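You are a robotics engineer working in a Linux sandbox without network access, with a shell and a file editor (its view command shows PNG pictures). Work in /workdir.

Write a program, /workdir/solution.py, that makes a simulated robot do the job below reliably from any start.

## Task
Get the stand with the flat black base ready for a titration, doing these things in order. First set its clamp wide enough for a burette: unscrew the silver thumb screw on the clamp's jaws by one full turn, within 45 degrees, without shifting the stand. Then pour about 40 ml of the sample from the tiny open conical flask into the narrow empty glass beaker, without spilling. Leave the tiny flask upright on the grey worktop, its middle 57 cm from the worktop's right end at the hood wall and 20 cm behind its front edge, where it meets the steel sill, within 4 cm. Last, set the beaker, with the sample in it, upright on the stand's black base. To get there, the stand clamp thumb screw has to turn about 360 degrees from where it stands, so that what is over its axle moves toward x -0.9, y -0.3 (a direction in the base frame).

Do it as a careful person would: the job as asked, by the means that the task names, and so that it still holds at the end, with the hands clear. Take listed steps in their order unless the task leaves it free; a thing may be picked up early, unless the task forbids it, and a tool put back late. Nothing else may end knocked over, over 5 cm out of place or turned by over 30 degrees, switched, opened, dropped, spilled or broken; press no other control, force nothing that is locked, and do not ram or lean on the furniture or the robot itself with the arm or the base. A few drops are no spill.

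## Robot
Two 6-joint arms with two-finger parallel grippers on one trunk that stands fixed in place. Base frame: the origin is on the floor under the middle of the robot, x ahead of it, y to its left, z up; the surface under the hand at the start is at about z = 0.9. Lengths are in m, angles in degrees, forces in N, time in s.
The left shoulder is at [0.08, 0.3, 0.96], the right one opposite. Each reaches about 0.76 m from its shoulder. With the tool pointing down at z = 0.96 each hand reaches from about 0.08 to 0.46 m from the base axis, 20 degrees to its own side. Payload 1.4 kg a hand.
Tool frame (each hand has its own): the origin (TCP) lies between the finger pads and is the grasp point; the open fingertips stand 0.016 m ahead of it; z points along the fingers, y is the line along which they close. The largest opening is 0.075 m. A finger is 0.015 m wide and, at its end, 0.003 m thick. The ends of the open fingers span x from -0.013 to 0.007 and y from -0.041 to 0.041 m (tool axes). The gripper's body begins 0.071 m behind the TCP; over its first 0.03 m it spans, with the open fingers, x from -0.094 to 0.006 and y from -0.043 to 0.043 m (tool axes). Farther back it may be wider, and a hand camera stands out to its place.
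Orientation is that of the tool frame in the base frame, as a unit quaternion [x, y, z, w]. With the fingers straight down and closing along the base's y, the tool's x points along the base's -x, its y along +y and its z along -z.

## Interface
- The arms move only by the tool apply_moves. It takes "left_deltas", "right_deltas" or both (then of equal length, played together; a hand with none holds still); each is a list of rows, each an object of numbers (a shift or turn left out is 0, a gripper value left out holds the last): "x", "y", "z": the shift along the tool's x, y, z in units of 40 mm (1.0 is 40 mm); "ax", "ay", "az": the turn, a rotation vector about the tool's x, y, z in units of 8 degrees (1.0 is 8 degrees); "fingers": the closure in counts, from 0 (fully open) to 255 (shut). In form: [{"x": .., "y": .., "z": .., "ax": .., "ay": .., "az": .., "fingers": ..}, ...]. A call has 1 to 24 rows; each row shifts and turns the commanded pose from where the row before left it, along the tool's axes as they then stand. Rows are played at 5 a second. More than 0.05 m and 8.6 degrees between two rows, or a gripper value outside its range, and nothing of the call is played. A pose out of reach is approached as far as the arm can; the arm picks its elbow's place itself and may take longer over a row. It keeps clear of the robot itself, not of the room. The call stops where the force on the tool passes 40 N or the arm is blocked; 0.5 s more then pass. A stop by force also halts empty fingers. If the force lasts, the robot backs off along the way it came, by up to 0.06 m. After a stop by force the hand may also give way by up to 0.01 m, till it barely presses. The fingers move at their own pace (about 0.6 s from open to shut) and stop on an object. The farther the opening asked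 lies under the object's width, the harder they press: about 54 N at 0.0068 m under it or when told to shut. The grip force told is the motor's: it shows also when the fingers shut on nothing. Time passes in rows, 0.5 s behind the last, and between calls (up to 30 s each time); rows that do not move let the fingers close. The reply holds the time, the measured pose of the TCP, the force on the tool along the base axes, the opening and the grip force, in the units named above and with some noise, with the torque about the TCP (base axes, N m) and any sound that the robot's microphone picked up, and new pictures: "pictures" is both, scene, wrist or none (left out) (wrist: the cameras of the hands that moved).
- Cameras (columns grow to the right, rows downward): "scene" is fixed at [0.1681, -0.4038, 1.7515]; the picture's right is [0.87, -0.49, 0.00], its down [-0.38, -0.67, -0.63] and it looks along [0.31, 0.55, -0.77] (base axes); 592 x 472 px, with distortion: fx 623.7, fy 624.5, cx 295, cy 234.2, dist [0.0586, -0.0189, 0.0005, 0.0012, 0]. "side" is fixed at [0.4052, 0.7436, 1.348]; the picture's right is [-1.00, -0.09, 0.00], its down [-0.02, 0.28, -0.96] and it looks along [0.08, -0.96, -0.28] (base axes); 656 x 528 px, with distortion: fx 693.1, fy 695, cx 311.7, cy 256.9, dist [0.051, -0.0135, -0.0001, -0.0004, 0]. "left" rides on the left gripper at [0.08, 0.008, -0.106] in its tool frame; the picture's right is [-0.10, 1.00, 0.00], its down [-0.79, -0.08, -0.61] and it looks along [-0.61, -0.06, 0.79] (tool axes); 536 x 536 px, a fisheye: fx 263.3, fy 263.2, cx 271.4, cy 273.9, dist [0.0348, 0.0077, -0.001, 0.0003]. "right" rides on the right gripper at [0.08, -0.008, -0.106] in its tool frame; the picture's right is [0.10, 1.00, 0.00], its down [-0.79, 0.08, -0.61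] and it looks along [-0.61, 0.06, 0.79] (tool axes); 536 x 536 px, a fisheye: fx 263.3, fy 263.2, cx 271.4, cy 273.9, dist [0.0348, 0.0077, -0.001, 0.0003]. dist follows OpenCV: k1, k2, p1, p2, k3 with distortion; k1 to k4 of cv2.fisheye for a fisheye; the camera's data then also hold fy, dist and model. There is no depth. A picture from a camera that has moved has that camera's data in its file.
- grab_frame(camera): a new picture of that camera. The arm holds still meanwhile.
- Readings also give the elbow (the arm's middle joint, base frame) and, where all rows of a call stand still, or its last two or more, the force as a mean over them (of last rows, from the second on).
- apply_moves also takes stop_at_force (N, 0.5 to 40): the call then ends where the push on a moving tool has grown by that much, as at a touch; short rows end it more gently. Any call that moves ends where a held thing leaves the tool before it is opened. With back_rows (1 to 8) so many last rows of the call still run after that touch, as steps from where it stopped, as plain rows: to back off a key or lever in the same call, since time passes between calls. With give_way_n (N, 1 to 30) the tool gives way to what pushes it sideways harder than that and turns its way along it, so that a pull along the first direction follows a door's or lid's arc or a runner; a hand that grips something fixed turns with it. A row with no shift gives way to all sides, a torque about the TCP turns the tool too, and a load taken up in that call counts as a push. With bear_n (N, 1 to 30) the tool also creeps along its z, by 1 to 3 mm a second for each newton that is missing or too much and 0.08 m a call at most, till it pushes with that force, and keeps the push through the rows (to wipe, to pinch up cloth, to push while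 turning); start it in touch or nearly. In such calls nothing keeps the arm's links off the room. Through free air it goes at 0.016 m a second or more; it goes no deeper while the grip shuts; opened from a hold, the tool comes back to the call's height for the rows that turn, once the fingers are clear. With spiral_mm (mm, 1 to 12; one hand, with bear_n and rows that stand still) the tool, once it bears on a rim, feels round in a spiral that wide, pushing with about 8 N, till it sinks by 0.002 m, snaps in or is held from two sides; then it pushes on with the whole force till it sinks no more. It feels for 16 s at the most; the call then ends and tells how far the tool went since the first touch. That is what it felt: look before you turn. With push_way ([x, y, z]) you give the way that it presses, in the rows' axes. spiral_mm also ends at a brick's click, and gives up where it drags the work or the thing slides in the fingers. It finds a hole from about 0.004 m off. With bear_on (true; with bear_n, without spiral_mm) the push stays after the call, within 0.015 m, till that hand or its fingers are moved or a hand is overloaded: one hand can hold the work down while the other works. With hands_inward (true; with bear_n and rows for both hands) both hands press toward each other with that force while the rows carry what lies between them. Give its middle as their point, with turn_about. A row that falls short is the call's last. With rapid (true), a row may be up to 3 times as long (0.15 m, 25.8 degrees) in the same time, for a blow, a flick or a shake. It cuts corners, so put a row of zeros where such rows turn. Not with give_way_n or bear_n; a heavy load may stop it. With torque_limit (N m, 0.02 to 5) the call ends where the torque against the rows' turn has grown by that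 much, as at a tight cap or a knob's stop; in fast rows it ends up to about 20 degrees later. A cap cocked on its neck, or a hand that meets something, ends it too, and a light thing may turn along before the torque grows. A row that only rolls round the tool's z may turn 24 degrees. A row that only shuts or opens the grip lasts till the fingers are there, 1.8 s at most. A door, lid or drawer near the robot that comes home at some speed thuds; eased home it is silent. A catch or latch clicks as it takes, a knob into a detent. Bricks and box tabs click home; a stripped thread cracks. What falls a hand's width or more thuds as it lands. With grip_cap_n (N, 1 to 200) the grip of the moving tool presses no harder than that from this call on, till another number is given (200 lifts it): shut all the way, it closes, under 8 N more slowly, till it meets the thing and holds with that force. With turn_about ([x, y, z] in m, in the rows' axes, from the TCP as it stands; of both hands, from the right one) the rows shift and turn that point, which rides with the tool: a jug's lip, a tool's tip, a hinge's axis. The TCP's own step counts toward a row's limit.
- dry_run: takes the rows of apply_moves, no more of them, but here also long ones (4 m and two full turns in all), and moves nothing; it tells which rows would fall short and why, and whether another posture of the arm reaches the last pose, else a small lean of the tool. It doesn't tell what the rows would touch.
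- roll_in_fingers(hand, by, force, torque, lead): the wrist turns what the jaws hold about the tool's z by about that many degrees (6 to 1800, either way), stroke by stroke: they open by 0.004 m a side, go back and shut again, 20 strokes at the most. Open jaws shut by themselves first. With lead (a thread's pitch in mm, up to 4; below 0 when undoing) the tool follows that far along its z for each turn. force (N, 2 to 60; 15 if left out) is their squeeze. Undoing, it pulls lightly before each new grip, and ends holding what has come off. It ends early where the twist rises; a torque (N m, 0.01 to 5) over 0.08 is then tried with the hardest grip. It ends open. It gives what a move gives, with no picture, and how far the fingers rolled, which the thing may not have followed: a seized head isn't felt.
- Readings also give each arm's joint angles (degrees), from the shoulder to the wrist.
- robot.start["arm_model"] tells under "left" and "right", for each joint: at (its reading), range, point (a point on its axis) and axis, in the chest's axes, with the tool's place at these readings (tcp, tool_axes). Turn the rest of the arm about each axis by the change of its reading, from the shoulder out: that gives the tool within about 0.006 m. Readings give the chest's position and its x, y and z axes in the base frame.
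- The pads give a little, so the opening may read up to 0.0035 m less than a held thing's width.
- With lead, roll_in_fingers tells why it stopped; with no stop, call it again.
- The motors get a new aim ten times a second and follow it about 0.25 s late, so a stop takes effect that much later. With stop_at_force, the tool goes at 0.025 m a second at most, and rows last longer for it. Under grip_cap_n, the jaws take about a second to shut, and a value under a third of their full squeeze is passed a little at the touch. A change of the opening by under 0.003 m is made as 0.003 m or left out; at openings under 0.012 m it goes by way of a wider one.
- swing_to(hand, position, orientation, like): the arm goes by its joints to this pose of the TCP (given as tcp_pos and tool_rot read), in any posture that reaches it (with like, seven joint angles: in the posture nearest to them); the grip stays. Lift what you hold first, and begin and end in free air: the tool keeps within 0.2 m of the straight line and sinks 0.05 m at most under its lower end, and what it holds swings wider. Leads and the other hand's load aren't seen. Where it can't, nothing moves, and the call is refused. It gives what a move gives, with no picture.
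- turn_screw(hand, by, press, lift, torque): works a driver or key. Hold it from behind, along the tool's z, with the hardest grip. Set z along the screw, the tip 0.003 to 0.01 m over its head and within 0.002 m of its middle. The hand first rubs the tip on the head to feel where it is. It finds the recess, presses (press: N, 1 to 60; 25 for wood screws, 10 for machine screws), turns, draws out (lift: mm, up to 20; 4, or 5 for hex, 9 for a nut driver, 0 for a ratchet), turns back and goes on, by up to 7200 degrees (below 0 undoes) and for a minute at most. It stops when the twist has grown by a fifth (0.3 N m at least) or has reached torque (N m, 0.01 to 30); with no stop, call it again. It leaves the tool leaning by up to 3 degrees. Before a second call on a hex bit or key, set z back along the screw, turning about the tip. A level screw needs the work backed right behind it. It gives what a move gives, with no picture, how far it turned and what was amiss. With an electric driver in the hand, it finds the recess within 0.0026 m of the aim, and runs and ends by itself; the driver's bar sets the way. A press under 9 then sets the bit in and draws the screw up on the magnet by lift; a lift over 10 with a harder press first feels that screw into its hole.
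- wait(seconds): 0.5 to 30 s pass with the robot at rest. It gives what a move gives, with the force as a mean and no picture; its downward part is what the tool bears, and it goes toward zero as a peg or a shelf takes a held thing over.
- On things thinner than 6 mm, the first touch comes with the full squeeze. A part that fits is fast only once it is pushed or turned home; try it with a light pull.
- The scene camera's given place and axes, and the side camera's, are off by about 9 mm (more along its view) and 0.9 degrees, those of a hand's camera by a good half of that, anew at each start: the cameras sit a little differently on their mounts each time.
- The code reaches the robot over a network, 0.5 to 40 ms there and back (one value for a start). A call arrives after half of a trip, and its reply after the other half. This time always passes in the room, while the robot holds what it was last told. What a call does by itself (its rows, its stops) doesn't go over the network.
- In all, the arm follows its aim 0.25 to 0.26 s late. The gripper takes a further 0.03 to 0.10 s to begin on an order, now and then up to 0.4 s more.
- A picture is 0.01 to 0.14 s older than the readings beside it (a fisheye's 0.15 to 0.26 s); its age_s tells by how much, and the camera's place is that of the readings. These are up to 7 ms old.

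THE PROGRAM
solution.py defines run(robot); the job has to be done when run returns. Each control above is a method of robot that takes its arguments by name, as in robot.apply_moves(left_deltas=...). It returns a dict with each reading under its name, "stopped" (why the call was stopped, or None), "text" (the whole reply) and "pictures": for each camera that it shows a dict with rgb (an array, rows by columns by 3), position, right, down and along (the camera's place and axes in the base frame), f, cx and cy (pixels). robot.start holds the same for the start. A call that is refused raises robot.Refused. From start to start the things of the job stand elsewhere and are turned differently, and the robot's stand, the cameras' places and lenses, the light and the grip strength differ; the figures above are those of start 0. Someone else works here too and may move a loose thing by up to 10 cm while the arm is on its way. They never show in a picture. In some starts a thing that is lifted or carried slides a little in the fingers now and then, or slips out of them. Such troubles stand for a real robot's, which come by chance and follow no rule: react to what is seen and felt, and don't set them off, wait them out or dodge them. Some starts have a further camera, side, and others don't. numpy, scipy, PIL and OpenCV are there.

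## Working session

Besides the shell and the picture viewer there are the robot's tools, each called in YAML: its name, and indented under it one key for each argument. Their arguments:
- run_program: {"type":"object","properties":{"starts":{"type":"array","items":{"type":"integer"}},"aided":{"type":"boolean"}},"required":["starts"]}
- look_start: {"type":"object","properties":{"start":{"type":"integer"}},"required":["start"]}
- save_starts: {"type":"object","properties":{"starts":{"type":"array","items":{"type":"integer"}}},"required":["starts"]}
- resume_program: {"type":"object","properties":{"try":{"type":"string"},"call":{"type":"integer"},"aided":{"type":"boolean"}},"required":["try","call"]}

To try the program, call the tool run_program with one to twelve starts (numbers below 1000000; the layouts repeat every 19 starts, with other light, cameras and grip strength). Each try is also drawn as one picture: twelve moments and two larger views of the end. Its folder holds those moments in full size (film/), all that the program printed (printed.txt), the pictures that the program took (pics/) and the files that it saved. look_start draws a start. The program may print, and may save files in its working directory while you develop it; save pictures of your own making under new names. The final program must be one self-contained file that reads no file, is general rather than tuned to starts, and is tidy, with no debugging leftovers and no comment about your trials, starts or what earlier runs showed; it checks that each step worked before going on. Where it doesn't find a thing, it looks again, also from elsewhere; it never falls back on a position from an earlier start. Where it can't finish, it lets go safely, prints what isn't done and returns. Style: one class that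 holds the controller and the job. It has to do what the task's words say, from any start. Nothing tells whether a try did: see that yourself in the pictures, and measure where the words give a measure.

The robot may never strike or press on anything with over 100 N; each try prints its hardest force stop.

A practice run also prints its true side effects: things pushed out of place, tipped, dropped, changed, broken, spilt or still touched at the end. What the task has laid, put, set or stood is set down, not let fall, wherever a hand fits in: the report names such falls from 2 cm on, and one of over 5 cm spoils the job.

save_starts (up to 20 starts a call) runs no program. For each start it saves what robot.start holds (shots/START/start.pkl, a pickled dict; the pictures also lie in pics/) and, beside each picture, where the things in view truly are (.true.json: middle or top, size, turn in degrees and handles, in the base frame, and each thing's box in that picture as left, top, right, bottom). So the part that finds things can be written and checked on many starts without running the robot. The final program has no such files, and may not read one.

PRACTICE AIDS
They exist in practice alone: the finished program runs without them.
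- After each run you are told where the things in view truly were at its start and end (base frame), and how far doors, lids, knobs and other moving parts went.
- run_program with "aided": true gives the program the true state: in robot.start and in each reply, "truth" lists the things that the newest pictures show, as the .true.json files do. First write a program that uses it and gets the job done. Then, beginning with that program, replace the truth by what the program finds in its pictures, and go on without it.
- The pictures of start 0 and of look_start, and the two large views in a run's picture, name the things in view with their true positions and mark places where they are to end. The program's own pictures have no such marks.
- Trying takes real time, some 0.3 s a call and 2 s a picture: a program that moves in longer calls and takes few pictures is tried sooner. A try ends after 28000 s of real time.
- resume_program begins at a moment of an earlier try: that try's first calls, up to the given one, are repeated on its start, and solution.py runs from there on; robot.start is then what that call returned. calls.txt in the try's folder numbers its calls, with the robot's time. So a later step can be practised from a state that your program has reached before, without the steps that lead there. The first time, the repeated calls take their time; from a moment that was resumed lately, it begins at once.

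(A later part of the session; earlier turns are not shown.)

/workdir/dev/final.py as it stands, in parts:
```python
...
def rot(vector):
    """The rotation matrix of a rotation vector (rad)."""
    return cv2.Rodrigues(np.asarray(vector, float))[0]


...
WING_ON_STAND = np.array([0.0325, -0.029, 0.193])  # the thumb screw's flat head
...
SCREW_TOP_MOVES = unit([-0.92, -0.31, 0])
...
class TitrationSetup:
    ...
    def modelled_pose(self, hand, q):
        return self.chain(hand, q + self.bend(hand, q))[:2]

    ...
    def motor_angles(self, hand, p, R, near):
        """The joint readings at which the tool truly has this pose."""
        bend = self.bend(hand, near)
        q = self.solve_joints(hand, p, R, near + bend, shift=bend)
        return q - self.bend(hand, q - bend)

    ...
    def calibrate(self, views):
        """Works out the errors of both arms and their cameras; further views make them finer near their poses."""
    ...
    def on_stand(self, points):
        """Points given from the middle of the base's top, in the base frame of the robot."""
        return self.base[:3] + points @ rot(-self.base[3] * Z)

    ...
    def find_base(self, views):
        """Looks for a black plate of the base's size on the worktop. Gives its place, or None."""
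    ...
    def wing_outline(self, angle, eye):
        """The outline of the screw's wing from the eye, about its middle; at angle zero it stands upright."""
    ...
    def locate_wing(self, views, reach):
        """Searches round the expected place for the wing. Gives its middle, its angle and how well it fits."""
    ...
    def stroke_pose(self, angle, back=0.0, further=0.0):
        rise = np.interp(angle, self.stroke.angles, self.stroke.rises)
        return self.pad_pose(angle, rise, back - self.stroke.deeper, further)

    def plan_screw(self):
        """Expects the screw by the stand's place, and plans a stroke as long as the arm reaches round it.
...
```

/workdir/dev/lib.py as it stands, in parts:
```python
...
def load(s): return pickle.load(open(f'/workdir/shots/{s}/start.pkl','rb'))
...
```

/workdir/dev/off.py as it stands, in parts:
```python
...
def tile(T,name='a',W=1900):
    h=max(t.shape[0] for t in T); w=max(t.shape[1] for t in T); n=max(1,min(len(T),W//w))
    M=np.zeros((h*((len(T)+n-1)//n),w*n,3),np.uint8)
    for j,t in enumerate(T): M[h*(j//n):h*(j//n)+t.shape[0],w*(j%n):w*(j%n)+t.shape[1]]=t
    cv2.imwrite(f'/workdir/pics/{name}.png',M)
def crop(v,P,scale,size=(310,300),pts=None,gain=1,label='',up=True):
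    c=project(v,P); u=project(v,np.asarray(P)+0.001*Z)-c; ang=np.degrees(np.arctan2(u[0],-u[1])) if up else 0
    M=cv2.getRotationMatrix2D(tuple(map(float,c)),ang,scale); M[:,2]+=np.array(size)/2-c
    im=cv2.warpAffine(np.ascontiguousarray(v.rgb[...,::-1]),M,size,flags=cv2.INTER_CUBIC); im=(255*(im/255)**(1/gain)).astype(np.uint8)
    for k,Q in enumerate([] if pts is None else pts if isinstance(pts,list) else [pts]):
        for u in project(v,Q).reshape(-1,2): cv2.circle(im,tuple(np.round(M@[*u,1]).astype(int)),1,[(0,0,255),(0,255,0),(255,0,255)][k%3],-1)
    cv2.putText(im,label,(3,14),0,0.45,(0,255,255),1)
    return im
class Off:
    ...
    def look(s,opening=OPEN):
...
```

```bash
cd /workdir; sed -n 860,1252p dev/final.py
```

```text
        first = angle = self.survey_screw()
        for _ in range(MOST_STROKES):
            if angle - first > FULL_TURN - 20:
                break
            expected = angle + self.make_stroke(angle, first + FULL_TURN - angle)
            _, seen, score = self.locate_wing(self.view_screw(0.025), 0.003)
            if expected < angle + 5 or score < 0.4 or abs((seen - expected + 90) % 180 - 90) > 20:
                seen = self.survey_screw()
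            angle = expected + (seen - expected + 110) % 180 - 110  # the wing looks the same after half a turn
        if abs(angle - first - FULL_TURN) > 40:
            raise Trouble(f"the thumb screw has turned by {angle - first:.0f} degrees")

    def unscrew_clamp(self):
        self.plan_screw()
        try:
            self.turn_wing()
            self.done.add(UNSCREW)
        finally:
            self.leave_screw()

    # ---- Seeing the glassware

    @staticmethod
    def glass_outline(glass, eye):
        """The silhouette and the rings of a glass, seen from the eye; all in the glass's own axes."""
        corners, ways = along_line(glass.profile, 0.003)
        slopes = ways[:, 0] / ways[:, 1]
        cosines = (corners[:, 0] + slopes * (eye[2] - corners[:, 1])) / np.hypot(eye[0], eye[1])
        radii, heights, slopes, cosines = np.array([*corners.T, slopes, cosines])[:, np.abs(cosines) < 1]
        facing, points, ways = np.arctan2(eye[1], eye[0]), [], []
        for side in (1, -1):
            outward = circle(1.0, facing + side * np.arccos(cosines))[0]
            points.append(radii[:, None] * outward + np.outer(heights, Z))
            ways.append(unit(np.cross(outward - np.outer(slopes, Z), eye - points[-1])))
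        for radius, height, reach in glass.rings:
            ring, along = circle(radius, facing + np.radians(span(reach, np.degrees(0.003 / radius))))
            points.append(ring + height * Z)
            ways.append(along)
        return np.vstack(points), np.vstack(ways)

    def glass_scores(self, glass, views, centres, shifts, blur):
        """Places round the centres, and how well the pictures show the glass standing at each of them."""
        scores = np.zeros((len(centres), len(shifts)))
        for view in views:
            maps = edge_maps(view, blur)
            last_spot = np.array(maps.shape[:0:-1]) - 1
            for score, centre in zip(scores, centres):
                points, ways = self.glass_outline(glass, view.p - centre)
                pixels, normals = trace(view, centre + points, ways)
                kinds = np.int32(np.round(np.arctan2(normals[:, 1], normals[:, 0]) * 12 / np.pi)) % 12
                slopes = np.array([project(view, centre + points + 0.001 * axis) - pixels for axis in (X, Y, Z)]) * 1000
                spots = np.clip(pixels + np.tensordot(shifts, slopes, 1) + 1.5, 0, last_spot).astype(int)
                score += maps[kinds, spots[..., 1], spots[..., 0]].mean(1) / len(views)
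        return (centres[:, None] + shifts).reshape(-1, 3), scores.ravel()

    def find_glass(self, glass, views, around, reach):
        """The glass's foot within reach of a place, and how well it fits there."""
        centres = self.on_ground(around + grid(span(reach, 0.021), span(reach, 0.021), [0]))
        for shifts, blur in ((grid(span(0.009, 0.003), span(0.009, 0.003), [0]), 1.2),
                             (grid(span(0.004, 0.0005), span(0.004, 0.0005), span(0.005, 0.001)), 0.6)):
            places, scores = self.glass_scores(glass, views, centres, shifts, blur)
            centres = places[scores.argmax()][None]
        return centres[0], scores.max()

    def sight(self, glass, view):
        """The glass's foot as the picture shows it, if its known place is in view. Raises Mishap where it is gone."""
        known = self.feet[glass.name]
        outline = project(view, known + self.glass_outline(glass, view.p - known)[0])
        shown = np.isfinite(sample(view.grey, outline)).mean()
        if shown < 0.5:
            return known
        shifts = grid(span(0.005, 0.001), span(0.005, 0.001), span(0.002, 0.001))
        places, scores = self.glass_scores(glass, [view], known[None], shifts, 0.6)
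        if scores.max() < self.least_likeness * shown:
            self.least_likeness *= 0.85  # so that a glass that merely shows poorly cannot halt the job
            raise Mishap(f"the {glass.name} is not where it was")
        return places[scores.argmax()]

    def note_slide(self, view):
        """Finds the held glass in the picture and notes how far it has slid down between the fingers."""
        (p, R), upright, edges = self.pose("left"), aim(0, self.held.pitch), self.held.hanging
        axes = R @ upright.T
        own = placed(view, (view.p - p - R @ self.hold) @ axes, axes.T @ view.R)
        places, scores = self.glass_scores(edges, [own], np.outer(np.arange(-6, 2), 0.005 * Z),
                                           grid(span(0.012, 0.002), span(0.006, 0.001), span(0.002, 0.001)), 1.0)
        firm, lower = places[:, 2] > -0.006, places[:, 2] < -0.0105
        if scores[lower].max() > scores[firm].max() + edges.lead:
            self.hold, self.slid = self.hold + places[lower][scores[lower].argmax(), 2] * Z @ upright, True

    def check_glasses(self):
        """Sees to it that the glass at hand and the beaker are where they should be. Gives the picture."""
        view = self.look("left")
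        if self.held:
            self.note_slide(view)
        elif self.reached_for is FLASK:
            self.sight(FLASK, view)
        if self.held is not BEAKER:
            self.sight(BEAKER, view)
        return view

    def check_firm(self):
        """Like check_glasses, for moves that need the held glass just where it was gripped."""
        view = self.check_glasses()
        if self.slid:
            raise Mishap(f"the {self.held.name} has slid in the fingers")
        return view

    def view_glassware(self, middle, distance):
        """Pictures of a place on the worktop from three sides, each from as steep and near as there is room."""
        views = []
        for yaw, steepest in ((-40, 48), (-16, 32), (4, 56)):
            for back, pitch in grid([0, 0.03, 0.06, 0.1], np.arange(steepest, 30, -4)):
                R = aim(yaw, pitch)
                p = middle + 0.04 * Z - R @ [0.05, 0, distance - 0.106] + back * unit([-0.7, 0.4, 0.6])
                way = between(self.pose("left"), (p, R), np.linspace(0.3, 1, 8))
                if self.clearances(way, OPEN).min() > 0.015 and self.reaches("left", way[-1:], spare=10.0):
                    views += self.view_from("left", way[-1:])
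                    break
        return views

    def survey_glassware(self):
        """Finds both glasses, from farther off if it must. Gives the pictures."""
        self.set_opening("left", OPEN)
        middle = self.on_ground(np.mean(list(self.feet.values()), 0))
        for distance in (0.22, 0.26, 0.3):
            views = self.view_glassware(middle, distance)
            if len(views) >= 2:
                self.calibrate(views)
                found = {glass.name: self.find_glass(glass, views, middle, 0.21) for glass in (FLASK, BEAKER)}
                if min(score for _, score in found.values()) > 0.16:
                    self.feet = {name: foot for name, (foot, _) in found.items()}
                    return views
            self.park("left")
        raise Trouble("the flask and the beaker were not both found standing")

    # ---- Handling the glassware

    def clearances(self, poses, opening, apart_from=None):
        """How far the left hand and what it holds keep from all else, at each of the poses."""
        parts = [HAND_BULK] + self.finger_parts(opening)
        if self.held:
            for radius, height, _ in self.held.rings:
                ring = circle(radius, np.arange(12) * np.pi / 6)[0] + height * Z
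                parts.append(self.hold + ring @ aim(0, self.held.pitch))
        places, axes = map(np.array, zip(*poses))
        points = places[:, None] + np.vstack(parts) @ axes.transpose(0, 2, 1)
        gaps = np.minimum(self.surroundings.query(points, distance_upper_bound=0.04)[0], 0.04)
        for glass in (FLASK, BEAKER):
            if glass is not self.held and glass is not apart_from:
                x, y, z = np.moveaxis(points - self.feet[glass.name], -1, 0)
                radii = np.interp(z, *glass.profile.T[::-1]) + 0.003
                gaps = np.minimum(gaps, np.maximum(np.hypot(x, y) - radii, z - glass.height))
        return gaps.min(1)

    def roomiest(self, choices, way_of, cost_of, opening, apart_from=None):
        """The choice whose way the left arm reaches with the most room and the least cost."""
        ways = [way_of(choice) for choice in choices]
        gaps = self.clearances([pose for way in ways for pose in way], opening, apart_from).reshape(len(ways), -1)
        costs = (np.maximum(1 - gaps / 0.035, 0) ** 3).mean(1) + [cost_of(choice) for choice in choices]
        for index in np.argsort(costs):
            if gaps[index].min() > 0.004 and self.reaches("left", ways[index], spare=12.0):
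                return choices[index]
        raise Trouble("the left hand has no room at the glassware")

    def glass_pose(self, glass, foot, yaw, out=0.0):
        """The tool's pose that holds the glass at this place, or that share of the way in short of it."""
        R, (back, up) = aim(yaw, glass.pitch), glass.way_in
        hold = self.hold if self.held else glass.in_tool - glass.grip_height * Z @ R
        return foot - R @ hold + out * (up * Z - back * aim(yaw, 0)[:, 2]), R

    def held_place(self):
        """Where the held glass's foot is, and the hand's yaw."""
        p, R = self.pose("left")
        return p + R @ self.hold, np.degrees(np.arctan2(R[1, 2], R[0, 2]))

    def check_grip(self):
        if abs(self.reading["left_grip_width"] - self.held.width) > 0.009 or "left the tool" in self.reading["text"]:
            name, self.held = self.held.name, None
            raise Mishap(f"the {name} is not between the fingers")

    def bear(self, poses):
        """Takes the held glass through the poses."""
        arrived = self.follow("left", poses)
        self.check_grip()
        if not arrived:
            raise Mishap(f"the arm was stopped with the {self.held.name}")

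    def take(self, glass):
        """Grips the glass and lifts it a little. Keeps an eye on the glassware on the way to it."""
        foot = self.feet[glass.name]

        def way_in(yaw):
            before, halfway, there = (self.glass_pose(glass, foot, yaw, out) for out in (1.0, 0.5, 0.0))
            over = np.r_[before[0][:2], foot[2] + 0.17], before[1]
            return [over, *between(over, before, [0.5]), before, halfway, there]

        heading = self.roomiest(np.arange(-60, 21, 5), way_in, lambda yaw: abs(yaw + 20) / 1000, glass.opening, glass)
        above, _, in_front, _, around = way_in(heading)
        self.set_opening("left", glass.opening)
        for pose in (above, in_front):
            self.move("left", *pose, speed=0.08)
            self.reached_for = glass
            self.check_glasses()
        self.approach("left", in_front[0], *around, within=0.004)
        self.check_glasses()
        self.grip("left", glass.force)
        (p, R), up = self.pose("left"), glass.grip_height * Z
        self.held, self.slid = glass, False
        self.hold = (R.T @ (foot + up - p)) * [1, 0, 1] - up @ aim(0, glass.pitch)
        self.check_grip()
        self.arms["left"].load = glass.weight
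        self.bear([self.glass_pose(glass, foot + share * CARRY_HEIGHT * Z, heading) for share in eased(1.2)])
        self.check_firm()

    def carry(self, goal, yaws):
        """Carries the held glass level to the goal, round what is in its way; the hand ends at one of the yaws.

        A route is that last yaw, the way's bulge in x and y, and how early the hand turns."""
        glass, (foot, yaw) = self.held, self.held_place()
        start = np.r_[foot[:2], goal[2], yaw]

        def way(route, shares):
            end = np.r_[goal, route[0]]
            bend = (start + end) / 2 + [route[1], route[2], 0, route[3] * (route[0] - yaw)]
            points = [(1 - s) ** 2 * start + 2 * s * (1 - s) * bend + s * s * end for s in shares]
            return [self.glass_pose(glass, point[:3], point[3]) for point in points]

        def cost(route):
            return abs(route[0] + 25) / 1000 + np.hypot(*route[1:3]) / 3 + abs(route[3]) / 100

        routes = grid(yaws, span(0.15, 0.05), span(0.15, 0.05), [-0.5, 0, 0.5])
        best = self.roomiest(routes, lambda route: way(route, np.linspace(0.1, 1, 10)), cost, glass.width)
        length = np.linalg.norm(goal - foot) + np.hypot(*best[1:3]) / 2 + abs(best[0] - yaw) / 400
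        parts = int(np.ceil(length / 0.07))
        for part in range(parts):
            foot, heading = self.held_place()
            if goal[2] - foot[2] > 0.008:
                self.bear([self.glass_pose(glass, foot + share * (goal - foot) * Z, heading) for share in eased(0.8)])
            self.bear(way(best, (part + eased(0.6 + length / parts / 0.04)) / parts))
            self.check_glasses()

    def set_down(self):
        """Lowers the held glass till something bears it, which shows as the hand lags behind its command."""
        glass, (foot, yaw) = self.held, self.held_place()
        for depth in np.arange(0, 0.07, 0.005):
            self.bear([self.glass_pose(glass, foot - (depth + 0.005 * share) * Z, yaw) for share in eased(0.6)])
            place = self.held_place()[0]
            lag, over = place[2] - foot[2] + depth + 0.005, place[2] - self.on_ground(place)[2]
            if lag > (0.006 if over < 0.007 else 0.013):
                self.arms["left"].load = 0.0
                self.feet[glass.name] = place
                self.move("left", *self.pose("left"))
                return
        raise Trouble(f"nothing bears the {glass.name}")

    def withdraw(self):
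        """Sets down what the left hand holds, opens it and draws it clear of the glassware."""
        if self.held:
            self.set_down()
        glass, self.reached_for, self.held, self.arms["left"].load = self.reached_for, None, None, 0.0
        if glass:
            self.set_opening("left", glass.opening)
            p, R = self.pose("left")
            p = p + glass.way_in[1] * Z - glass.way_in[0] * unit(R[:, 2] * [1, 1, 0])
            self.move("left", p, speed=0.05)
            self.move("left", np.r_[p[:2], max(p[2], self.base[2] + 0.15)], speed=0.08)

    def put(self, goal):
        """Carries the held glass to the goal and leaves it there."""
        yaws = [yaw for yaw in range(-60, 11, 10)
                if self.reaches("left", [self.glass_pose(self.held, goal + 0.09 * Z, yaw, 1.0)], spare=8.0)]
        self.carry(goal + CARRY_HEIGHT * Z, yaws or [-30])
        self.withdraw()

    # ---- Pouring

    def pour_pose(self, yaws, tilt):
        """The tool's pose that tips the flask sideways and a little forward, with its lip over the beaker.

        The hand keeps the first of the yaws while its camera hangs low, and then swings to the second."""
        yaw = np.interp(tilt, (25, FIRST_TILT), yaws)
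        way = aim(yaw - 60, 0)[:, 2]
        tipped = turn(np.cross(Z, way), tilt)
        before, height = (np.interp(tilt, LIP_WAY[:, 0], column) for column in LIP_WAY.T[1:])
        foot = self.feet[BEAKER.name] + height * Z - before * way - tipped @ (FLASK.height * Z + FLASK_LIP * way)
        R = tipped @ aim(yaw, FLASK.pitch)
        return foot - R @ self.hold, R

    def tip(self, yaws, tilt):
        start, self.tilt = self.tilt, tilt
        shares = eased(0.6 + abs(tilt - start) / 15)
        self.bear([self.pour_pose(yaws, start + share * (tilt - start)) for share in shares])

    def read_beaker(self):
        """How many ml the beaker is seen to hold. The liquid's surface shows as a greenish disc."""
        view = self.check_firm()
        foot, heights = self.sight(BEAKER, view), np.arange(0.0, 0.04, 0.00025)
        bands = np.log(ndimage.gaussian_filter(np.float32(view.rgb), (0.8, 0.8, 0)) + 5)
        tint = np.where(np.isnan(view.grey), np.nan, bands[..., 1] - bands[..., 0])
        near_side = circle(BEAKER_BORE, np.arctan2(*(view.p - foot)[1::-1]) + np.radians(span(55, 1.5)))[0]
        tints = sample(tint, project(view, foot + near_side + heights[:, None, None] * Z))
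        steps = 15 * np.nan_to_num(ndimage.gaussian_filter1d(tints, 6, axis=0, order=1)).mean(1)
        steps[np.abs(heights - 0.02) >= 0.013] = 0
        return np.interp(heights[steps.argmax()], *BEAKER_SCALE) if steps.max() > 0.012 else 0.0

    def pour(self):
        """Tips the flask step by step till the beaker shows the dose, and checks that with the flow stopped."""
        yaws = self.roomiest(grid(np.arange(-70, 21, 10), np.arange(-70, -9, 5)),
                             lambda pair: [self.pour_pose(pair, tilt) for tilt in np.linspace(0, LAST_TILT, 10)],
                             lambda pair: abs(pair[0] + 25) / 1000 + abs(pair[1] + 45) / 1000, FLASK.width, BEAKER)
        p, R = self.pour_pose(yaws, 0)
        self.carry(p + R @ self.hold, yaws[:1])
        self.tilt, farthest = 0.0, FIRST_TILT
        try:
            for tilt in (DRY_TILT / 2, DRY_TILT):
                self.check_firm()
                self.tip(yaws, tilt)
            self.poured = min(self.poured, self.read_beaker())
            while self.poured < DOSE - 6 and farthest < LAST_TILT:
                while self.poured < DOSE and farthest < LAST_TILT:
                    farthest += np.clip((DOSE + 2 - self.poured) / 5, 0.7, 3 if farthest < 85 else 2)
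                    self.tip(yaws, farthest)
                    self.call("wait", seconds=4.0 if self.poured else 2.0)
                    self.poured = self.read_beaker()
                self.tip(yaws, DRY_TILT)
                self.call("wait", seconds=1.0)
                self.poured = self.read_beaker()
        finally:
            if self.held:
                self.tip(yaws, 0)
        if self.poured < DOSE - 10:
            raise Trouble(f"the beaker shows only {self.poured:.0f} ml")
        self.done.add(POUR)

    # ---- The job

    def next_step(self, spare_place):
        """Looks at the glassware and does the first step that is due. Tells whether all of them hold."""
        if not self.stand_shows(self.survey_glassware(), 0.35):
            self.survey()
        flask, beaker = self.feet[FLASK.name], self.feet[BEAKER.name]
        flask_goal, beaker_goal = self.corner + FLASK_FROM_CORNER, self.on_stand(BEAKER_ON_BASE)
        if POUR not in self.done or np.linalg.norm(flask - flask_goal) > 0.02:
            self.done.discard(PLACE_FLASK)
            if np.linalg.norm(beaker - flask_goal) < 0.08:
                self.take(BEAKER)
                self.put(spare_place)
                return False
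            self.take(FLASK)
            if POUR not in self.done:
                self.pour()
            self.put(flask_goal)
            return False
        self.done.add(PLACE_FLASK)
        if np.linalg.norm(beaker - beaker_goal) > 0.018:
            self.take(BEAKER)
            self.put(beaker_goal)
            return False
        self.done.add(PLACE_BEAKER)
        return True

    def serve_sample(self):
        """Pours the sample and places both glasses; after a mishap it looks again and goes on."""
        beside_stand = self.on_ground(self.base[:3] + 0.1 * Y)
        views = [view for view in self.views if view.hand == "left"][-len(SURVEY):]
        self.feet = {glass.name: self.find_glass(glass, views, beside_stand, 0.23)[0] for glass in (FLASK, BEAKER)}
        spare_place = self.on_ground(self.feet[BEAKER.name])
        for _ in range(12):
            try:
                self.withdraw()
                if self.next_step(spare_place):
                    return
            except Mishap as mishap:
                print(f"Beginning the step anew, since {mishap}.")
        raise Trouble("the glassware does not stay in the fingers or at its place")

    def attempt(self, *steps):
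        """Does the steps in their order, till one of them fails."""
        try:
            for step in steps:
                step()
        except (Trouble, self.robot.Refused) as trouble:
            print(f"Stopping, since {trouble}.")

    def work(self):
        self.attempt(self.survey, self.unscrew_clamp, self.serve_sample)
        self.attempt(self.withdraw, lambda: self.park("left"))
        undone = [step for step in STEPS if step not in self.done]
        print(f"Not done: {', '.join(undone)}." if undone else f"Done; the beaker shows about {self.poured:.0f} ml.")


def run(robot):
    TitrationSetup(robot).work()
```

```bash
cd /workdir; ls runs | tail -15; cat runs/027_start223/printed.txt; cut -c1-220 runs/027_start223/calls.txt | sed -n 1,400p | wc -l; cut -c1-200 runs/027_start223/calls.txt | sed -n 60,200p
```

```text
025_start207
026_start207
026_start216
027_start217
027_start218
027_start219
027_start220
027_start221
027_start222
027_start223
027_start224
027_start225
027_start226
027_start227
027_start228
Done; the beaker shows about 39 ml.
388
60 96.0 s grab_frame
61 97.8 s apply_moves
62 98.8 s wait
63 98.8 s grab_frame
64 101.8 s apply_moves
65 102.8 s wait
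66 102.8 s grab_frame
67 105.5 s apply_moves
68 106.5 s wait
69 106.6 s grab_frame
70 109.1 s apply_moves
71 110.1 s wait
72 110.1 s grab_frame
73 116.3 s apply_moves
74 121.5 s apply_moves
75 123.0 s apply_moves
76 125.4 s apply_moves
77 126.4 s wait
78 132.3 s apply_moves
79 133.8 s apply_moves
80 135.3 s wait
81 136.2 s apply_moves
82 137.8 s apply_moves
83 138.7 s apply_moves
84 139.7 s wait
85 139.7 s grab_frame
86 142.5 s apply_moves
87 143.5 s wait
88 143.5 s grab_frame
89 146.1 s apply_moves
90 147.1 s wait
91 147.1 s grab_frame
92 148.8 s apply_moves
93 150.3 s apply_moves
94 151.8 s apply_moves
95 152.8 s wait
96 157.4 s apply_moves
97 158.9 s wait
98 159.6 s apply_moves
99 161.1 s apply_moves
100 164.5 s apply_moves
101 165.5 s wait
102 165.5 s grab_frame
103 168.2 s apply_moves
104 169.3 s wait
105 169.3 s grab_frame
106 171.8 s apply_moves
107 172.8 s wait
108 172.8 s grab_frame
109 174.2 s apply_moves
110 175.7 s apply_moves
111 178.4 s apply_moves
112 179.4 s wait
113 184.8 s apply_moves
114 186.3 s apply_moves
115 187.8 s wait
116 188.7 s apply_moves
117 190.2 s apply_moves
118 191.2 s apply_moves
119 192.2 s wait
120 192.2 s grab_frame
121 194.9 s apply_moves
122 196.0 s wait
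123 196.0 s grab_frame
124 198.5 s apply_moves
125 199.5 s wait
126 199.5 s grab_frame
127 200.9 s apply_moves
128 202.5 s apply_moves
129 203.6 s apply_moves
130 204.9 s apply_moves
131 206.0 s apply_moves
132 207.3 s apply_moves
133 208.7 s apply_moves
134 209.7 s wait
135 213.4 s apply_moves
136 214.9 s wait
137 215.8 s apply_moves
138 217.4 s apply_moves
139 220.9 s apply_moves
140 221.9 s wait
141 221.9 s grab_frame
142 224.7 s apply_moves
143 225.7 s wait
144 225.7 s grab_frame
145 228.2 s apply_moves
146 229.2 s wait
147 229.3 s grab_frame
148 232.4 s apply_moves
149 233.6 s apply_moves
150 234.9 s apply_moves
151 235.9 s wait
152 235.9 s grab_frame
153 237.6 s apply_moves
154 238.7 s wait
155 238.7 s grab_frame
156 240.4 s apply_moves
157 241.4 s wait
158 241.4 s grab_frame
159 244.4 s apply_moves
160 245.4 s wait
161 245.4 s grab_frame
162 248.2 s apply_moves
163 249.2 s wait
164 249.2 s grab_frame
165 251.8 s apply_moves
166 252.8 s wait
167 252.8 s grab_frame
168 262.6 s apply_moves
169 269.1 s apply_moves
170 270.6 s apply_moves
171 271.5 s apply_moves
172 273.0 s apply_moves
173 275.9 s apply_moves
174 276.9 s wait
175 281.8 s apply_moves
176 283.3 s wait
177 284.2 s apply_moves
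178 285.8 s apply_moves
179 286.7 s apply_moves
180 287.7 s wait
181 287.7 s grab_frame
182 290.5 s apply_moves
183 291.5 s wait
184 291.5 s grab_frame
185 294.0 s apply_moves
186 295.1 s wait
187 295.1 s grab_frame
188 296.4 s apply_moves
189 297.9 s apply_moves
190 299.4 s apply_moves
191 300.5 s wait
192 304.2 s apply_moves
193 305.7 s wait
194 306.6 s apply_moves
195 308.1 s apply_moves
196 311.7 s apply_moves
197 312.7 s wait
198 312.7 s grab_frame
199 315.5 s apply_moves
200 316.5 s wait
```

```bash
cd /workdir/dev; cat off.py; cat wrap.py; cat t75.py; cat t77.py
```

```text
# rebuild the hand views of a run without a log from its pics; ref = a logged run of the same start or a start.pkl
import sys,glob,json,pickle,os,importlib,cv2,numpy as np,rp,final as F
from final import *
from types import SimpleNamespace as NS
np.set_printoptions(precision=4,suppress=True,linewidth=200)
def tile(T,name='a',W=1900):
    h=max(t.shape[0] for t in T); w=max(t.shape[1] for t in T); n=max(1,min(len(T),W//w))
    M=np.zeros((h*((len(T)+n-1)//n),w*n,3),np.uint8)
    for j,t in enumerate(T): M[h*(j//n):h*(j//n)+t.shape[0],w*(j%n):w*(j%n)+t.shape[1]]=t
    cv2.imwrite(f'/workdir/pics/{name}.png',M)
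def crop(v,P,scale,size=(310,300),pts=None,gain=1,label='',up=True):
    c=project(v,P); u=project(v,np.asarray(P)+0.001*Z)-c; ang=np.degrees(np.arctan2(u[0],-u[1])) if up else 0
    M=cv2.getRotationMatrix2D(tuple(map(float,c)),ang,scale); M[:,2]+=np.array(size)/2-c
    im=cv2.warpAffine(np.ascontiguousarray(v.rgb[...,::-1]),M,size,flags=cv2.INTER_CUBIC); im=(255*(im/255)**(1/gain)).astype(np.uint8)
    for k,Q in enumerate([] if pts is None else pts if isinstance(pts,list) else [pts]):
        for u in project(v,Q).reshape(-1,2): cv2.circle(im,tuple(np.round(M@[*u,1]).astype(int)),1,[(0,0,255),(0,255,0),(255,0,255)][k%3],-1)
    cv2.putText(im,label,(3,14),0,0.45,(0,255,255),1)
    return im
class Off:
    def __init__(s,run,start):
        s.j=j=TitrationSetup(NS(start=start)); s.files=[f for f in sorted(glob.glob(rp.rundir(run)+'/pics/*.png')) if not os.path.basename(f).startswith('000')]; s.n=0
        s.mount={}; s.q={h:j.read_joints(h) for h in HANDS}
        for h in HANDS:
            v=make_view(start['pictures'][h]); p,R=j.read_pose(h); s.mount[h]=(np.round(R.T@(v.p-p),3),R.T@v.R)
    def look(s,opening=OPEN):
        f=s.files[s.n]; s.n+=1; j=s.j; h=f.split('_')[-1][:-4]; d=json.load(open(f[:-4]+'.json')); d['rgb']=cv2.imread(f)[...,::-1]
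        v=make_view(d); R=v.R@s.mount[h][1].T; p=v.p-R@s.mount[h][0]; q=s.q[h]
        for p_,R_ in between(j.chain(h,q)[:2],(p,R),np.linspace(.2,1,5)):
            for _ in range(30): q=q+j.joint_step(h,q,p_,R_,0.2,1e-3)[0]
        s.q[h]=v.q=q; v.hand,v.opening,v.mount,v.call=h,opening,s.mount[h],int(os.path.basename(f)[:3])
        if j.calibrated: v.p,v.R=j.camera_pose(h,*j.modelled_pose(h,q)); j.blank_hand(v)
        return v


GLASS = False
import pickle as _pk
np.set_printoptions(precision=4,suppress=True,linewidth=200)
class Rec:
    def __init__(s,robot):
        s.r=robot; s.start=robot.start; s.Refused=robot.Refused; s.f=open('log.pkl','wb'); _pk.dump(robot.start,s.f); s.n=0
    def __getattr__(s,name):
        def f(**kw):
            r=getattr(s.r,name)(**kw); s.n+=1; _pk.dump((name,kw,r),s.f); s.f.flush(); return r
        return f
_dbg=[None]
def say(*a):
    if _dbg[0] is None: _dbg[0]=open('dbg.txt','w')
    print(*a,file=_dbg[0],flush=True)
def tr(j,name='stand clamp thumb screw'):
    for t in j.reading.get('truth') or []:
        if t['name']==name: return t
    return {}
class Dev(TitrationSetup):
    def plan_screw(self):
        super().plan_screw(); say('stroke',self.stroke)
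    def locate_wing(self,views,reach):
        m,a,s=super().locate_wing(views,reach); say('wing',a,round(s,2),((m-self.wing)*1000).round(1),'true',tr(self).get('now'),tr(self).get('centre')); return m,a,s
    def make_stroke(self,angle,wanted):
        say('STROKE angle',angle,'wanted',wanted,'call',self.robot.n); g=super().make_stroke(angle,wanted); say('   gone',round(float(g),1)); return g
    def approach(self,hand,before,p,R,within):
        super().approach(hand,before,p,R,within); say('   miss',((self.pose(hand)[0]-p)@R*1000).round(1),np.degrees(rotvec(R.T@self.pose(hand)[1])).round(1))
    def grip(self,hand,force):
        w=super().grip(hand,force); say('   grip',w,self.reading[hand+'_grip_force']); return w
    def follow(self,hand,poses,**o):
        ok=super().follow(hand,poses,**o)
        if o or not ok: say('   follow',len(poses),ok,self.reading['stopped'],self.reading[hand+'_grip_width'],self.reading[hand+'_contact_force'],((self.pose(hand)[0]-poses[-1][0])@poses[-1][1]*1000).round(1))
        return ok
    def serve_sample(self):
        if GLASS: super().serve_sample()
def run(robot):
    Dev(Rec(robot)).work()
from off import *
o=Off('024_start207',rp.readlog('025_start207')[0]); j=o.j
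V=[o.look() for _ in range(16)]; j.calibrate(V); j.base=j.find_base(V); j.axle=rot(j.base[3]*Z)@np.cross(Z,SCREW_TOP_MOVES); j.wing=j.on_stand(WING_ON_STAND)
V=[o.look() for _ in range(6)]; j.calibrate(V); print(j.locate_wing(V,0.008)); w0=j.wing.copy(); T=[]; G=[]
while o.n<len(o.files):
    V=[o.look(0.03) for _ in range(3)]; a,s=j.locate_wing(V,0.003); print(V[0].call,a,round(s,2),((j.wing-w0)*1000).round(1)); G.append(V)
    T.append([crop(v,w0,3,(200,170),j.wing+j.wing_outline(a,v.p)[0],1.3,f'{v.call} {a}') for v in V])
pickle.dump((j.axle,w0,G),open('t75.pkl','wb'))
tile(sum(T[:12],[]),W=1800)
# collect (axle, surveyed wing, triples, true angle) from logged runs
import sys,glob,pickle,importlib.util,numpy as np,rp
from types import SimpleNamespace as NS
out=[]
for d in sorted(sum([glob.glob('/workdir/runs/%s*/log.pkl'%a) for a in sys.argv[2:]],[])):
    run=d.split('/')[-2]; spec=importlib.util.spec_from_file_location('old',rp.rundir(run)+'/solution.py'); M=importlib.util.module_from_spec(spec); spec.loader.exec_module(M); M.say=lambda *a:None
    r=rp.Replay(run); j=M.TitrationSetup(r); lw=j.locate_wing; S={}
    def f(views,reach):
        a,s=lw(views,reach); t=M.tr(j).get('now')
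        if len(views)>3: S['w']=j.wing.copy()
        else: out.append((run,j.axle,S['w'],[NS(grey=v.grey,rgb=v.rgb,p=v.p,R=v.R,f=v.f,c=v.c,lens=getattr(v,'lens',None) or [*v.k[3::-1],1]) for v in views],a if t is None else (160+t)%180))
        return a,s
    j.locate_wing=f
    try: j.survey(); j.unscrew_clamp()
    except BaseException as e: print(run,repr(e))
pickle.dump(out,open(sys.argv[1],'wb')); print(len(out))
```

save_starts:
  starts: [221,223,224,225]

```text
shots/221: start.pkl, pics/000_scene.true.json, pics/000_right.true.json, pics/000_left.true.json, pics/000_side.true.json
shots/223: start.pkl, pics/000_scene.true.json, pics/000_right.true.json, pics/000_left.true.json, pics/000_side.true.json
shots/224: start.pkl, pics/000_scene.true.json, pics/000_right.true.json, pics/000_left.true.json, pics/000_side.true.json
shots/225: start.pkl, pics/000_scene.true.json, pics/000_right.true.json, pics/000_left.true.json, pics/000_side.true.json
```

```bash
cd /workdir; ls runs/027_start223; ls runs/027_start223/pics | grep png | tr '\n' ' '; echo; cut -c1-200 runs/027_start225/calls.txt | tail -60 | awk '{printf "%s %s %s; ", $1,$2,$4}'; cat runs/027_start225/printed.txt
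```

```text
calls.txt
film
film.png
pics
printed.txt
solution.py
000_left.png 000_right.png 000_scene.png 000_side.png 006_left.png 010_left.png 013_left.png 017_left.png 020_left.png 024_left.png 028_left.png 031_left.png 036_right.png 040_right.png 043_right.png 047_right.png 050_right.png 054_right.png 058_right.png 061_right.png 069_right.png 073_right.png 076_right.png 080_right.png 083_right.png 087_right.png 104_right.png 107_right.png 110_right.png 123_right.png 127_right.png 130_right.png 144_right.png 147_right.png 151_right.png 168_right.png 171_right.png 174_right.png 180_right.png 183_right.png 186_right.png 189_right.png 193_right.png 196_right.png 212_right.png 216_right.png 219_right.png 231_right.png 234_right.png 237_right.png 245_left.png 248_left.png 251_left.png 256_left.png 259_left.png 263_left.png 268_left.png 273_left.png 275_left.png 278_left.png 281_left.png 285_left.png 290_left.png 294_left.png 298_left.png 302_left.png 307_left.png 311_left.png 315_left.png 319_left.png 324_left.png 328_left.png 332_left.png 336_left.png 341_left.png 345_left.png 349_left.png 352_left.png 356_left.png 371_left.png 374_left.png 377_left.png 382_left.png 385_left.png 391_left.png 396_left.png 400_left.png 404_left.png 407_left.png 410_left.png 424_left.png 428_left.png 431_left.png 
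118 189.0 apply_moves; 119 190.5 wait; 120 191.4 apply_moves; 121 192.9 apply_moves; 122 196.1 apply_moves; 123 197.1 wait; 124 197.1 grab_frame; 125 199.9 apply_moves; 126 200.9 wait; 127 200.9 grab_frame; 128 203.5 apply_moves; 129 204.5 wait; 130 204.5 grab_frame; 131 207.8 apply_moves; 132 208.9 apply_moves; 133 210.2 apply_moves; 134 211.2 wait; 135 211.3 grab_frame; 136 213.0 apply_moves; 137 214.0 wait; 138 214.1 grab_frame; 139 215.8 apply_moves; 140 216.8 wait; 141 216.8 grab_frame; 142 219.8 apply_moves; 143 220.9 wait; 144 220.9 grab_frame; 145 223.7 apply_moves; 146 224.7 wait; 147 224.7 grab_frame; 148 227.2 apply_moves; 149 228.3 wait; 150 228.3 grab_frame; 151 237.7 apply_moves; 152 244.9 apply_moves; 153 246.4 apply_moves; 154 249.2 apply_moves; 155 250.3 wait; 156 255.4 apply_moves; 157 256.9 wait; 158 257.9 apply_moves; 159 259.4 apply_moves; 160 260.3 apply_moves; 161 261.4 wait; 162 261.4 grab_frame; 163 264.1 apply_moves; 164 265.1 wait; 165 265.2 grab_frame; 166 267.7 apply_moves; 167 268.7 wait; 168 268.8 grab_frame; 169 270.9 apply_moves; 170 272.5 apply_moves; 171 273.4 apply_moves; 172 275.1 apply_moves; 173 276.3 apply_moves; 174 277.0 apply_moves; 175 280.2 apply_moves; 176 285.5 apply_moves; 177 286.4 apply_moves; Stopping, since the right hand does not reach [ 0.625 -0.104  1.114].
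Not done: unscrewing the clamp, pouring the sample, placing the flask, placing the beaker.
```

```bash
cd /workdir/dev; cat > t79.py <<'E'
from off import *
import sys
st=sys.argv[1]; run=sys.argv[2]
o=Off(f'{run}_start{st}',pickle.load(open(f'/workdir/shots/{st}/start.pkl','rb'))); j=o.j
V=[o.look() for _ in range(16)]; j.calibrate(V); j.base=j.find_base(V); j.axle=rot(j.base[3]*Z)@np.cross(Z,SCREW_TOP_MOVES); j.wing=j.on_stand(WING_ON_STAND)
T=[]
def calls(k): return [int(os.path.basename(f)[:3]) for f in o.files[o.n:o.n+k]]
while o.n<len(o.files) and 'right' in o.files[o.n]:
    c=calls(4)
    # a survey begins with three far pictures
    v=o.look(0.03); o.n-=1
    far=np.linalg.norm(j.modelled_pose('right',v.q)[0]-j.wing)>0.06
    if far:
        V=[o.look() for _ in range(6)]; j.calibrate(V); m,a,s=j.locate_wing(V,0.008); print('SURVEY',V[0].call,a,round(s,2),((m-j.wing)*1000).round(1),m); j.wing=m; V=V[3:]
    else:
        V=[o.look(0.03) for _ in range(3)]; m,a,s=j.locate_wing(V,0.003); print(V[0].call,a,round(s,2),((m-j.wing)*1000).round(1))
    T.append([crop(v,j.wing,3,(200,170),m+j.wing_outline(a,v.p)[0],1.3,f'{v.call} {a}') for v in V])
tile(sum(T[:15],[]),W=1800)
E
export OMP_NUM_THREADS=1; python3 t79.py 223 027
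```

```text
SURVEY 69 160 0.66 [ 0.5  1.  -1. ] [ 0.5513 -0.2164  1.1035]
104 120 0.58 [-0.5 -0.5  1.5]
123 175 0.64 [0.  0.  0.5]
144 125 0.62 [0.5 0.  1. ]
168 70 0.56 [ 0.  -0.5  0. ]
SURVEY 180 70 0.57 [ 0.   1.  -0.5] [ 0.5513 -0.2154  1.103 ]
212 125 0.62 [-0.5  0.   1. ]
231 165 0.57 [ 0.5 -1.5  0.5]
```

View /workdir/pics/a.png

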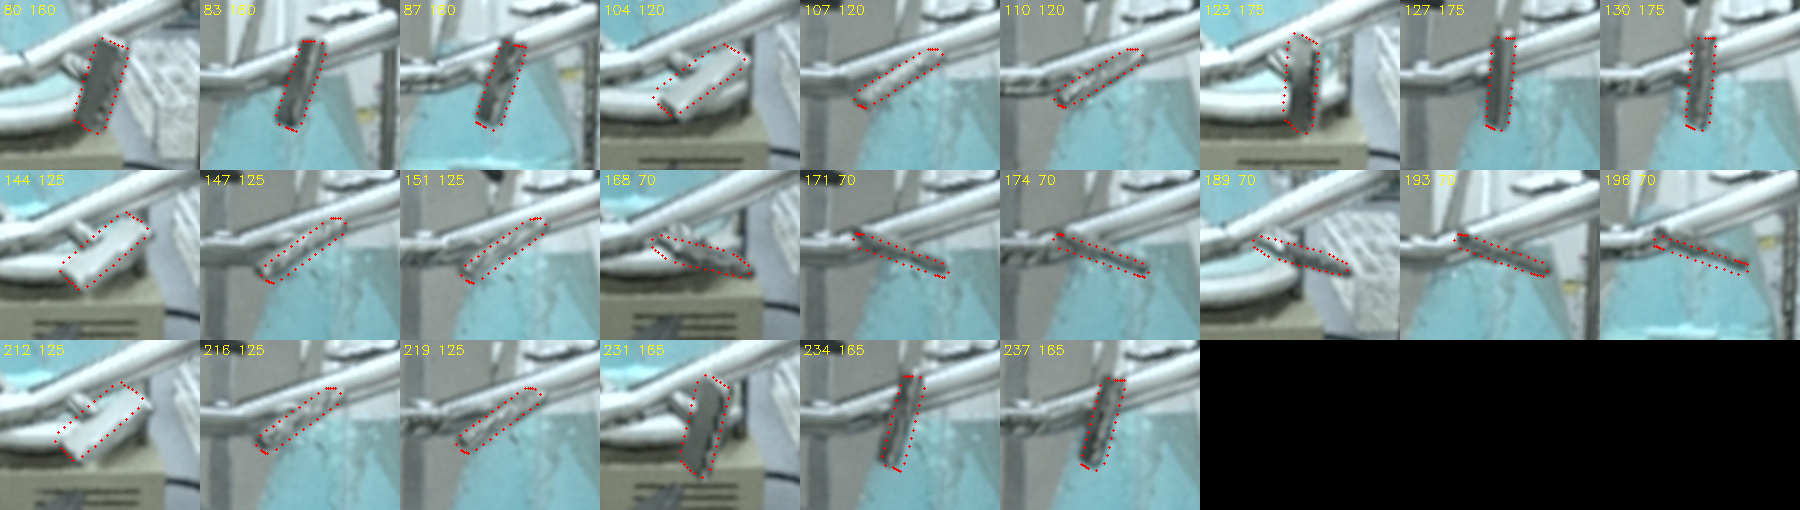

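```bash
cd /workdir/dev; export OMP_NUM_THREADS=1; for s in 221 224 225; do echo == $s; python3 t79.py $s 027; done; grep -h -A0 "grip " ../runs/02[356]*/dbg.txt | awk '{printf "%s ", $2}' | fold -w 200
```

```text
== 221
SURVEY 69 160 0.6 [1. 1. 0.] [ 0.561  -0.1838  1.1012]
105 120 0.62 [ 0.  -0.5  1.5]
125 175 0.61 [0.  0.  0.5]
148 120 0.6 [-0.5  0.   0.5]
169 0 0.6 [-0.5 -0.5  0. ]
SURVEY 181 0 0.62 [ 0.5  1.  -0.5] [ 0.5615 -0.1828  1.1007]
== 224
SURVEY 69 160 0.65 [-2.  -1.   1.5] [ 0.5582 -0.1087  1.1084]
103 120 0.65 [-0.5  0.   1. ]
122 175 0.71 [ 0.  -0.5  1. ]
143 120 0.64 [ 0.  -0.5  1. ]
167 0 0.67 [-0.5 -0.5  0.5]
SURVEY 179 0 0.64 [0. 0. 0.] [ 0.5582 -0.1087  1.1084]
== 225
SURVEY 69 165 0.59 [ 1.   1.  -0.5] [ 0.624  -0.0932  1.1067]
103 85 0.63 [0.  0.  0.5]
125 125 0.56 [0.  0.5 1.5]
149 80 0.57 [-2.   0.5  1.5]
SURVEY 161 80 0.54 [0. 2. 0.] [ 0.624  -0.0912  1.1067]
192 110 0.58 [ 0.5 -0.5  1.5]
0.0269  0.0595  0.0274  0.027  0.027  0.0274  0.0605  0.0279  0.0603  0.0284  0.0271  0.0612  0.027  0.061  0.0273  0.0594  0.0053  0.0211  0.0043  0.0213  0.0037  0.021  0.0043  0.0215  0.004  0.0212
  0.0058  0.0212 
```

```bash
cd /workdir/dev; export OMP_NUM_THREADS=1; cat > t80.py <<'E'
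from off import *
import sys
st=sys.argv[1]; run=sys.argv[2]
o=Off(f'{run}_start{st}',pickle.load(open(f'/workdir/shots/{st}/start.pkl','rb'))); j=o.j
V=[o.look() for _ in range(16)]; j.calibrate(V); j.base=j.find_base(V)
j.plan_screw(); print(j.stroke, j.wing, np.degrees(j.base[3]), 'err', np.degrees(j.arms['right'].errors[:6]))
V=[o.look() for _ in range(6)]; j.calibrate(V); m,a,s=j.locate_wing(V,0.008); j.wing=m; print(m, np.degrees(j.arms['right'].errors[:6]))
print(np.degrees(j.arms['right'].limits.T))
q=V[-1].q
for ang,back,fur in [(26,0.025,0),(26,0,0),(26,-0.004,0),(26,-0.012,0),(30,0,0),(34,0,0),(41,0,0),(41,0.025,0),(80,0,0),(100,0,0),(j.stroke.angles[-1],0,0),(j.stroke.angles[-1],0.025,0),(34,0,20),(34,0,j.stroke.rises[-1]-j.stroke.rises[0]),(26,0,j.stroke.rises[-1]-j.stroke.rises[0])]:
    try: print(ang,back,fur,j.stroke_pose(ang,back,fur)[0],np.degrees(j.motor_angles('right',*j.stroke_pose(ang,back,fur),q)).round(1))
    except Trouble as e: print(ang,back,fur,e)
E
python3 t80.py 225 027;  python3 t80.py 223 027
```

```text
namespace(angles=(41, np.int64(92), np.int64(112)), rises=(np.int64(60), np.int64(94), np.int64(101)), deeper=0.0) [ 0.623  -0.0942  1.1072] -0.2451627816292517 err [-0.6238 -0.2379 -1.4591 -2.433  -1.7612 -0.6706]
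[ 0.624  -0.0932  1.1067] [-0.7397 -0.0784 -1.1628 -2.8877 -1.932  -0.5693]
[[-147.7  -87.7   18.   -87.7    2.3 -117.7]
 [ 172.7  117.7  174.7   87.7  177.7  117.7]]
26 0.025 0 [ 0.6026 -0.114   1.1191] [  7.1  41.5  39.   52.1  31.8 -60. ]
26 0 0 [ 0.6222 -0.1043  1.1066] [  8.   49.8  27.   54.8  32.5 -58.9]
26 -0.004 0 [ 0.6254 -0.1028  1.1046] [  8.1  52.   23.4  56.1  32.6 -58.8]
26 -0.012 0 the right hand does not reach [ 0.632 -0.1    1.101]
30 0 0 [ 0.6225 -0.1044  1.1068] [  8.1  47.3  32.2  52.1  32.6 -63.2]
34 0 0 [ 0.6228 -0.1044  1.1069] [  8.1  45.2  36.3  49.9  32.6 -67.6]
41 0 0 [ 0.6233 -0.1044  1.1072] [  8.2  42.3  42.4  46.7  32.7 -75.8]
41 0.025 0 [ 0.6037 -0.1141  1.1197] [  7.4  36.3  49.5  46.5  32.  -76.8]
80 0 0 [ 0.6238 -0.1045  1.1064] [  7.8  28.6  89.8 -20.4  30.6 -83.2]
100 0 0 [ 0.6238 -0.1045  1.1065] [  7.9  32.8  96.2 -45.4  30.8 -90.9]
112 0 0 [ 0.6236 -0.1045  1.1069] [  7.9  36.2  96.6 -54.7  31.  -99.3]
112 0.025 0 [ 0.6013 -0.1151  1.1022] [  6.9  32.5 104.4 -59.2  30.1 -98.7]
34 0 20 [ 0.623  -0.1043  1.1053] [  7.6  29.8  78.6  -2.4  30.6 -61.1]
34 0 41 [ 0.6237 -0.1041  1.1038] [  7.4  33.   94.1 -49.2  30.6 -52.3]
26 0 41 [ 0.6235 -0.1039  1.1032] [  7.2  33.   92.8 -48.   30.3 -43.3]
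namespace(angles=(41, np.int64(88), np.int64(106)), rises=(np.int64(54), np.int64(90), np.int64(97)), deeper=0.0) [ 0.5508 -0.2174  1.1045] -3.0452233165330944 err [-2.2148  0.3523 -0.3553  2.6783  1.4489  0.4744]
[ 0.5513 -0.2164  1.1035] [-2.1069  0.3656  0.0105  2.4006  1.4711  0.5662]
[[-147.7  -87.7   18.   -87.7    2.3 -117.7]
 [ 172.7  117.7  174.7   87.7  177.7  117.7]]
26 0.025 0 [ 0.5308 -0.2358  1.1188] [ -6.5  29.   51.1  72.9  22.5 -91.6]
26 0 0 [ 0.5495 -0.2275  1.1041] [ -5.   31.5  51.1  67.5  23.1 -88.4]
26 -0.004 0 [ 0.5525 -0.2262  1.1018] [ -4.8  32.   51.   66.7  23.2 -87.9]
26 -0.012 0 [ 0.5585 -0.2235  1.0971] [ -4.3  32.9  50.7  65.2  23.5 -87. ]
30 0 0 [ 0.5498 -0.2275  1.1043] [ -5.   30.4  53.2  66.5  23.2 -93. ]
34 0 0 [ 0.5501 -0.2275  1.1044] [ -5.   29.3  55.3  65.5  23.1 -97.8]
41 0 0 [ 0.5505 -0.2276  1.1048] [  -5.1   27.6   58.8   63.9   23.1 -106.6]
41 0.025 0 [ 0.5319 -0.2359  1.1195] [  -6.6   25.1   58.7   69.6   22.5 -109.9]
80 0 0 [ 0.5506 -0.2276  1.1035] [ -6.9  11.6 109.  -20.   14.2 -94.9]
100 0 0 [ 0.5506 -0.2276  1.1037] [ -6.9  17.9 118.1 -61.1  14.2 -90.3]
106 0 0 [ 0.5505 -0.2276  1.1038] [ -6.9  20.5 118.7 -69.7  14.5 -91.6]
106 0.025 0 [ 0.5274 -0.2372  1.1008] [ -8.9  17.7 124.5 -75.   12.6 -89.2]
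34 0 20 [ 0.55   -0.2276  1.1029] [ -6.5  14.1  91.7  15.5  16.2 -86.8]
34 0 43 [ 0.5505 -0.2274  1.1013] [ -7.2  17.4 116.2 -64.5  14.2 -54.1]
26 0 43 [ 0.5503 -0.2273  1.1007] [ -7.3  17.3 114.9 -63.3  14.  -44.6]
```

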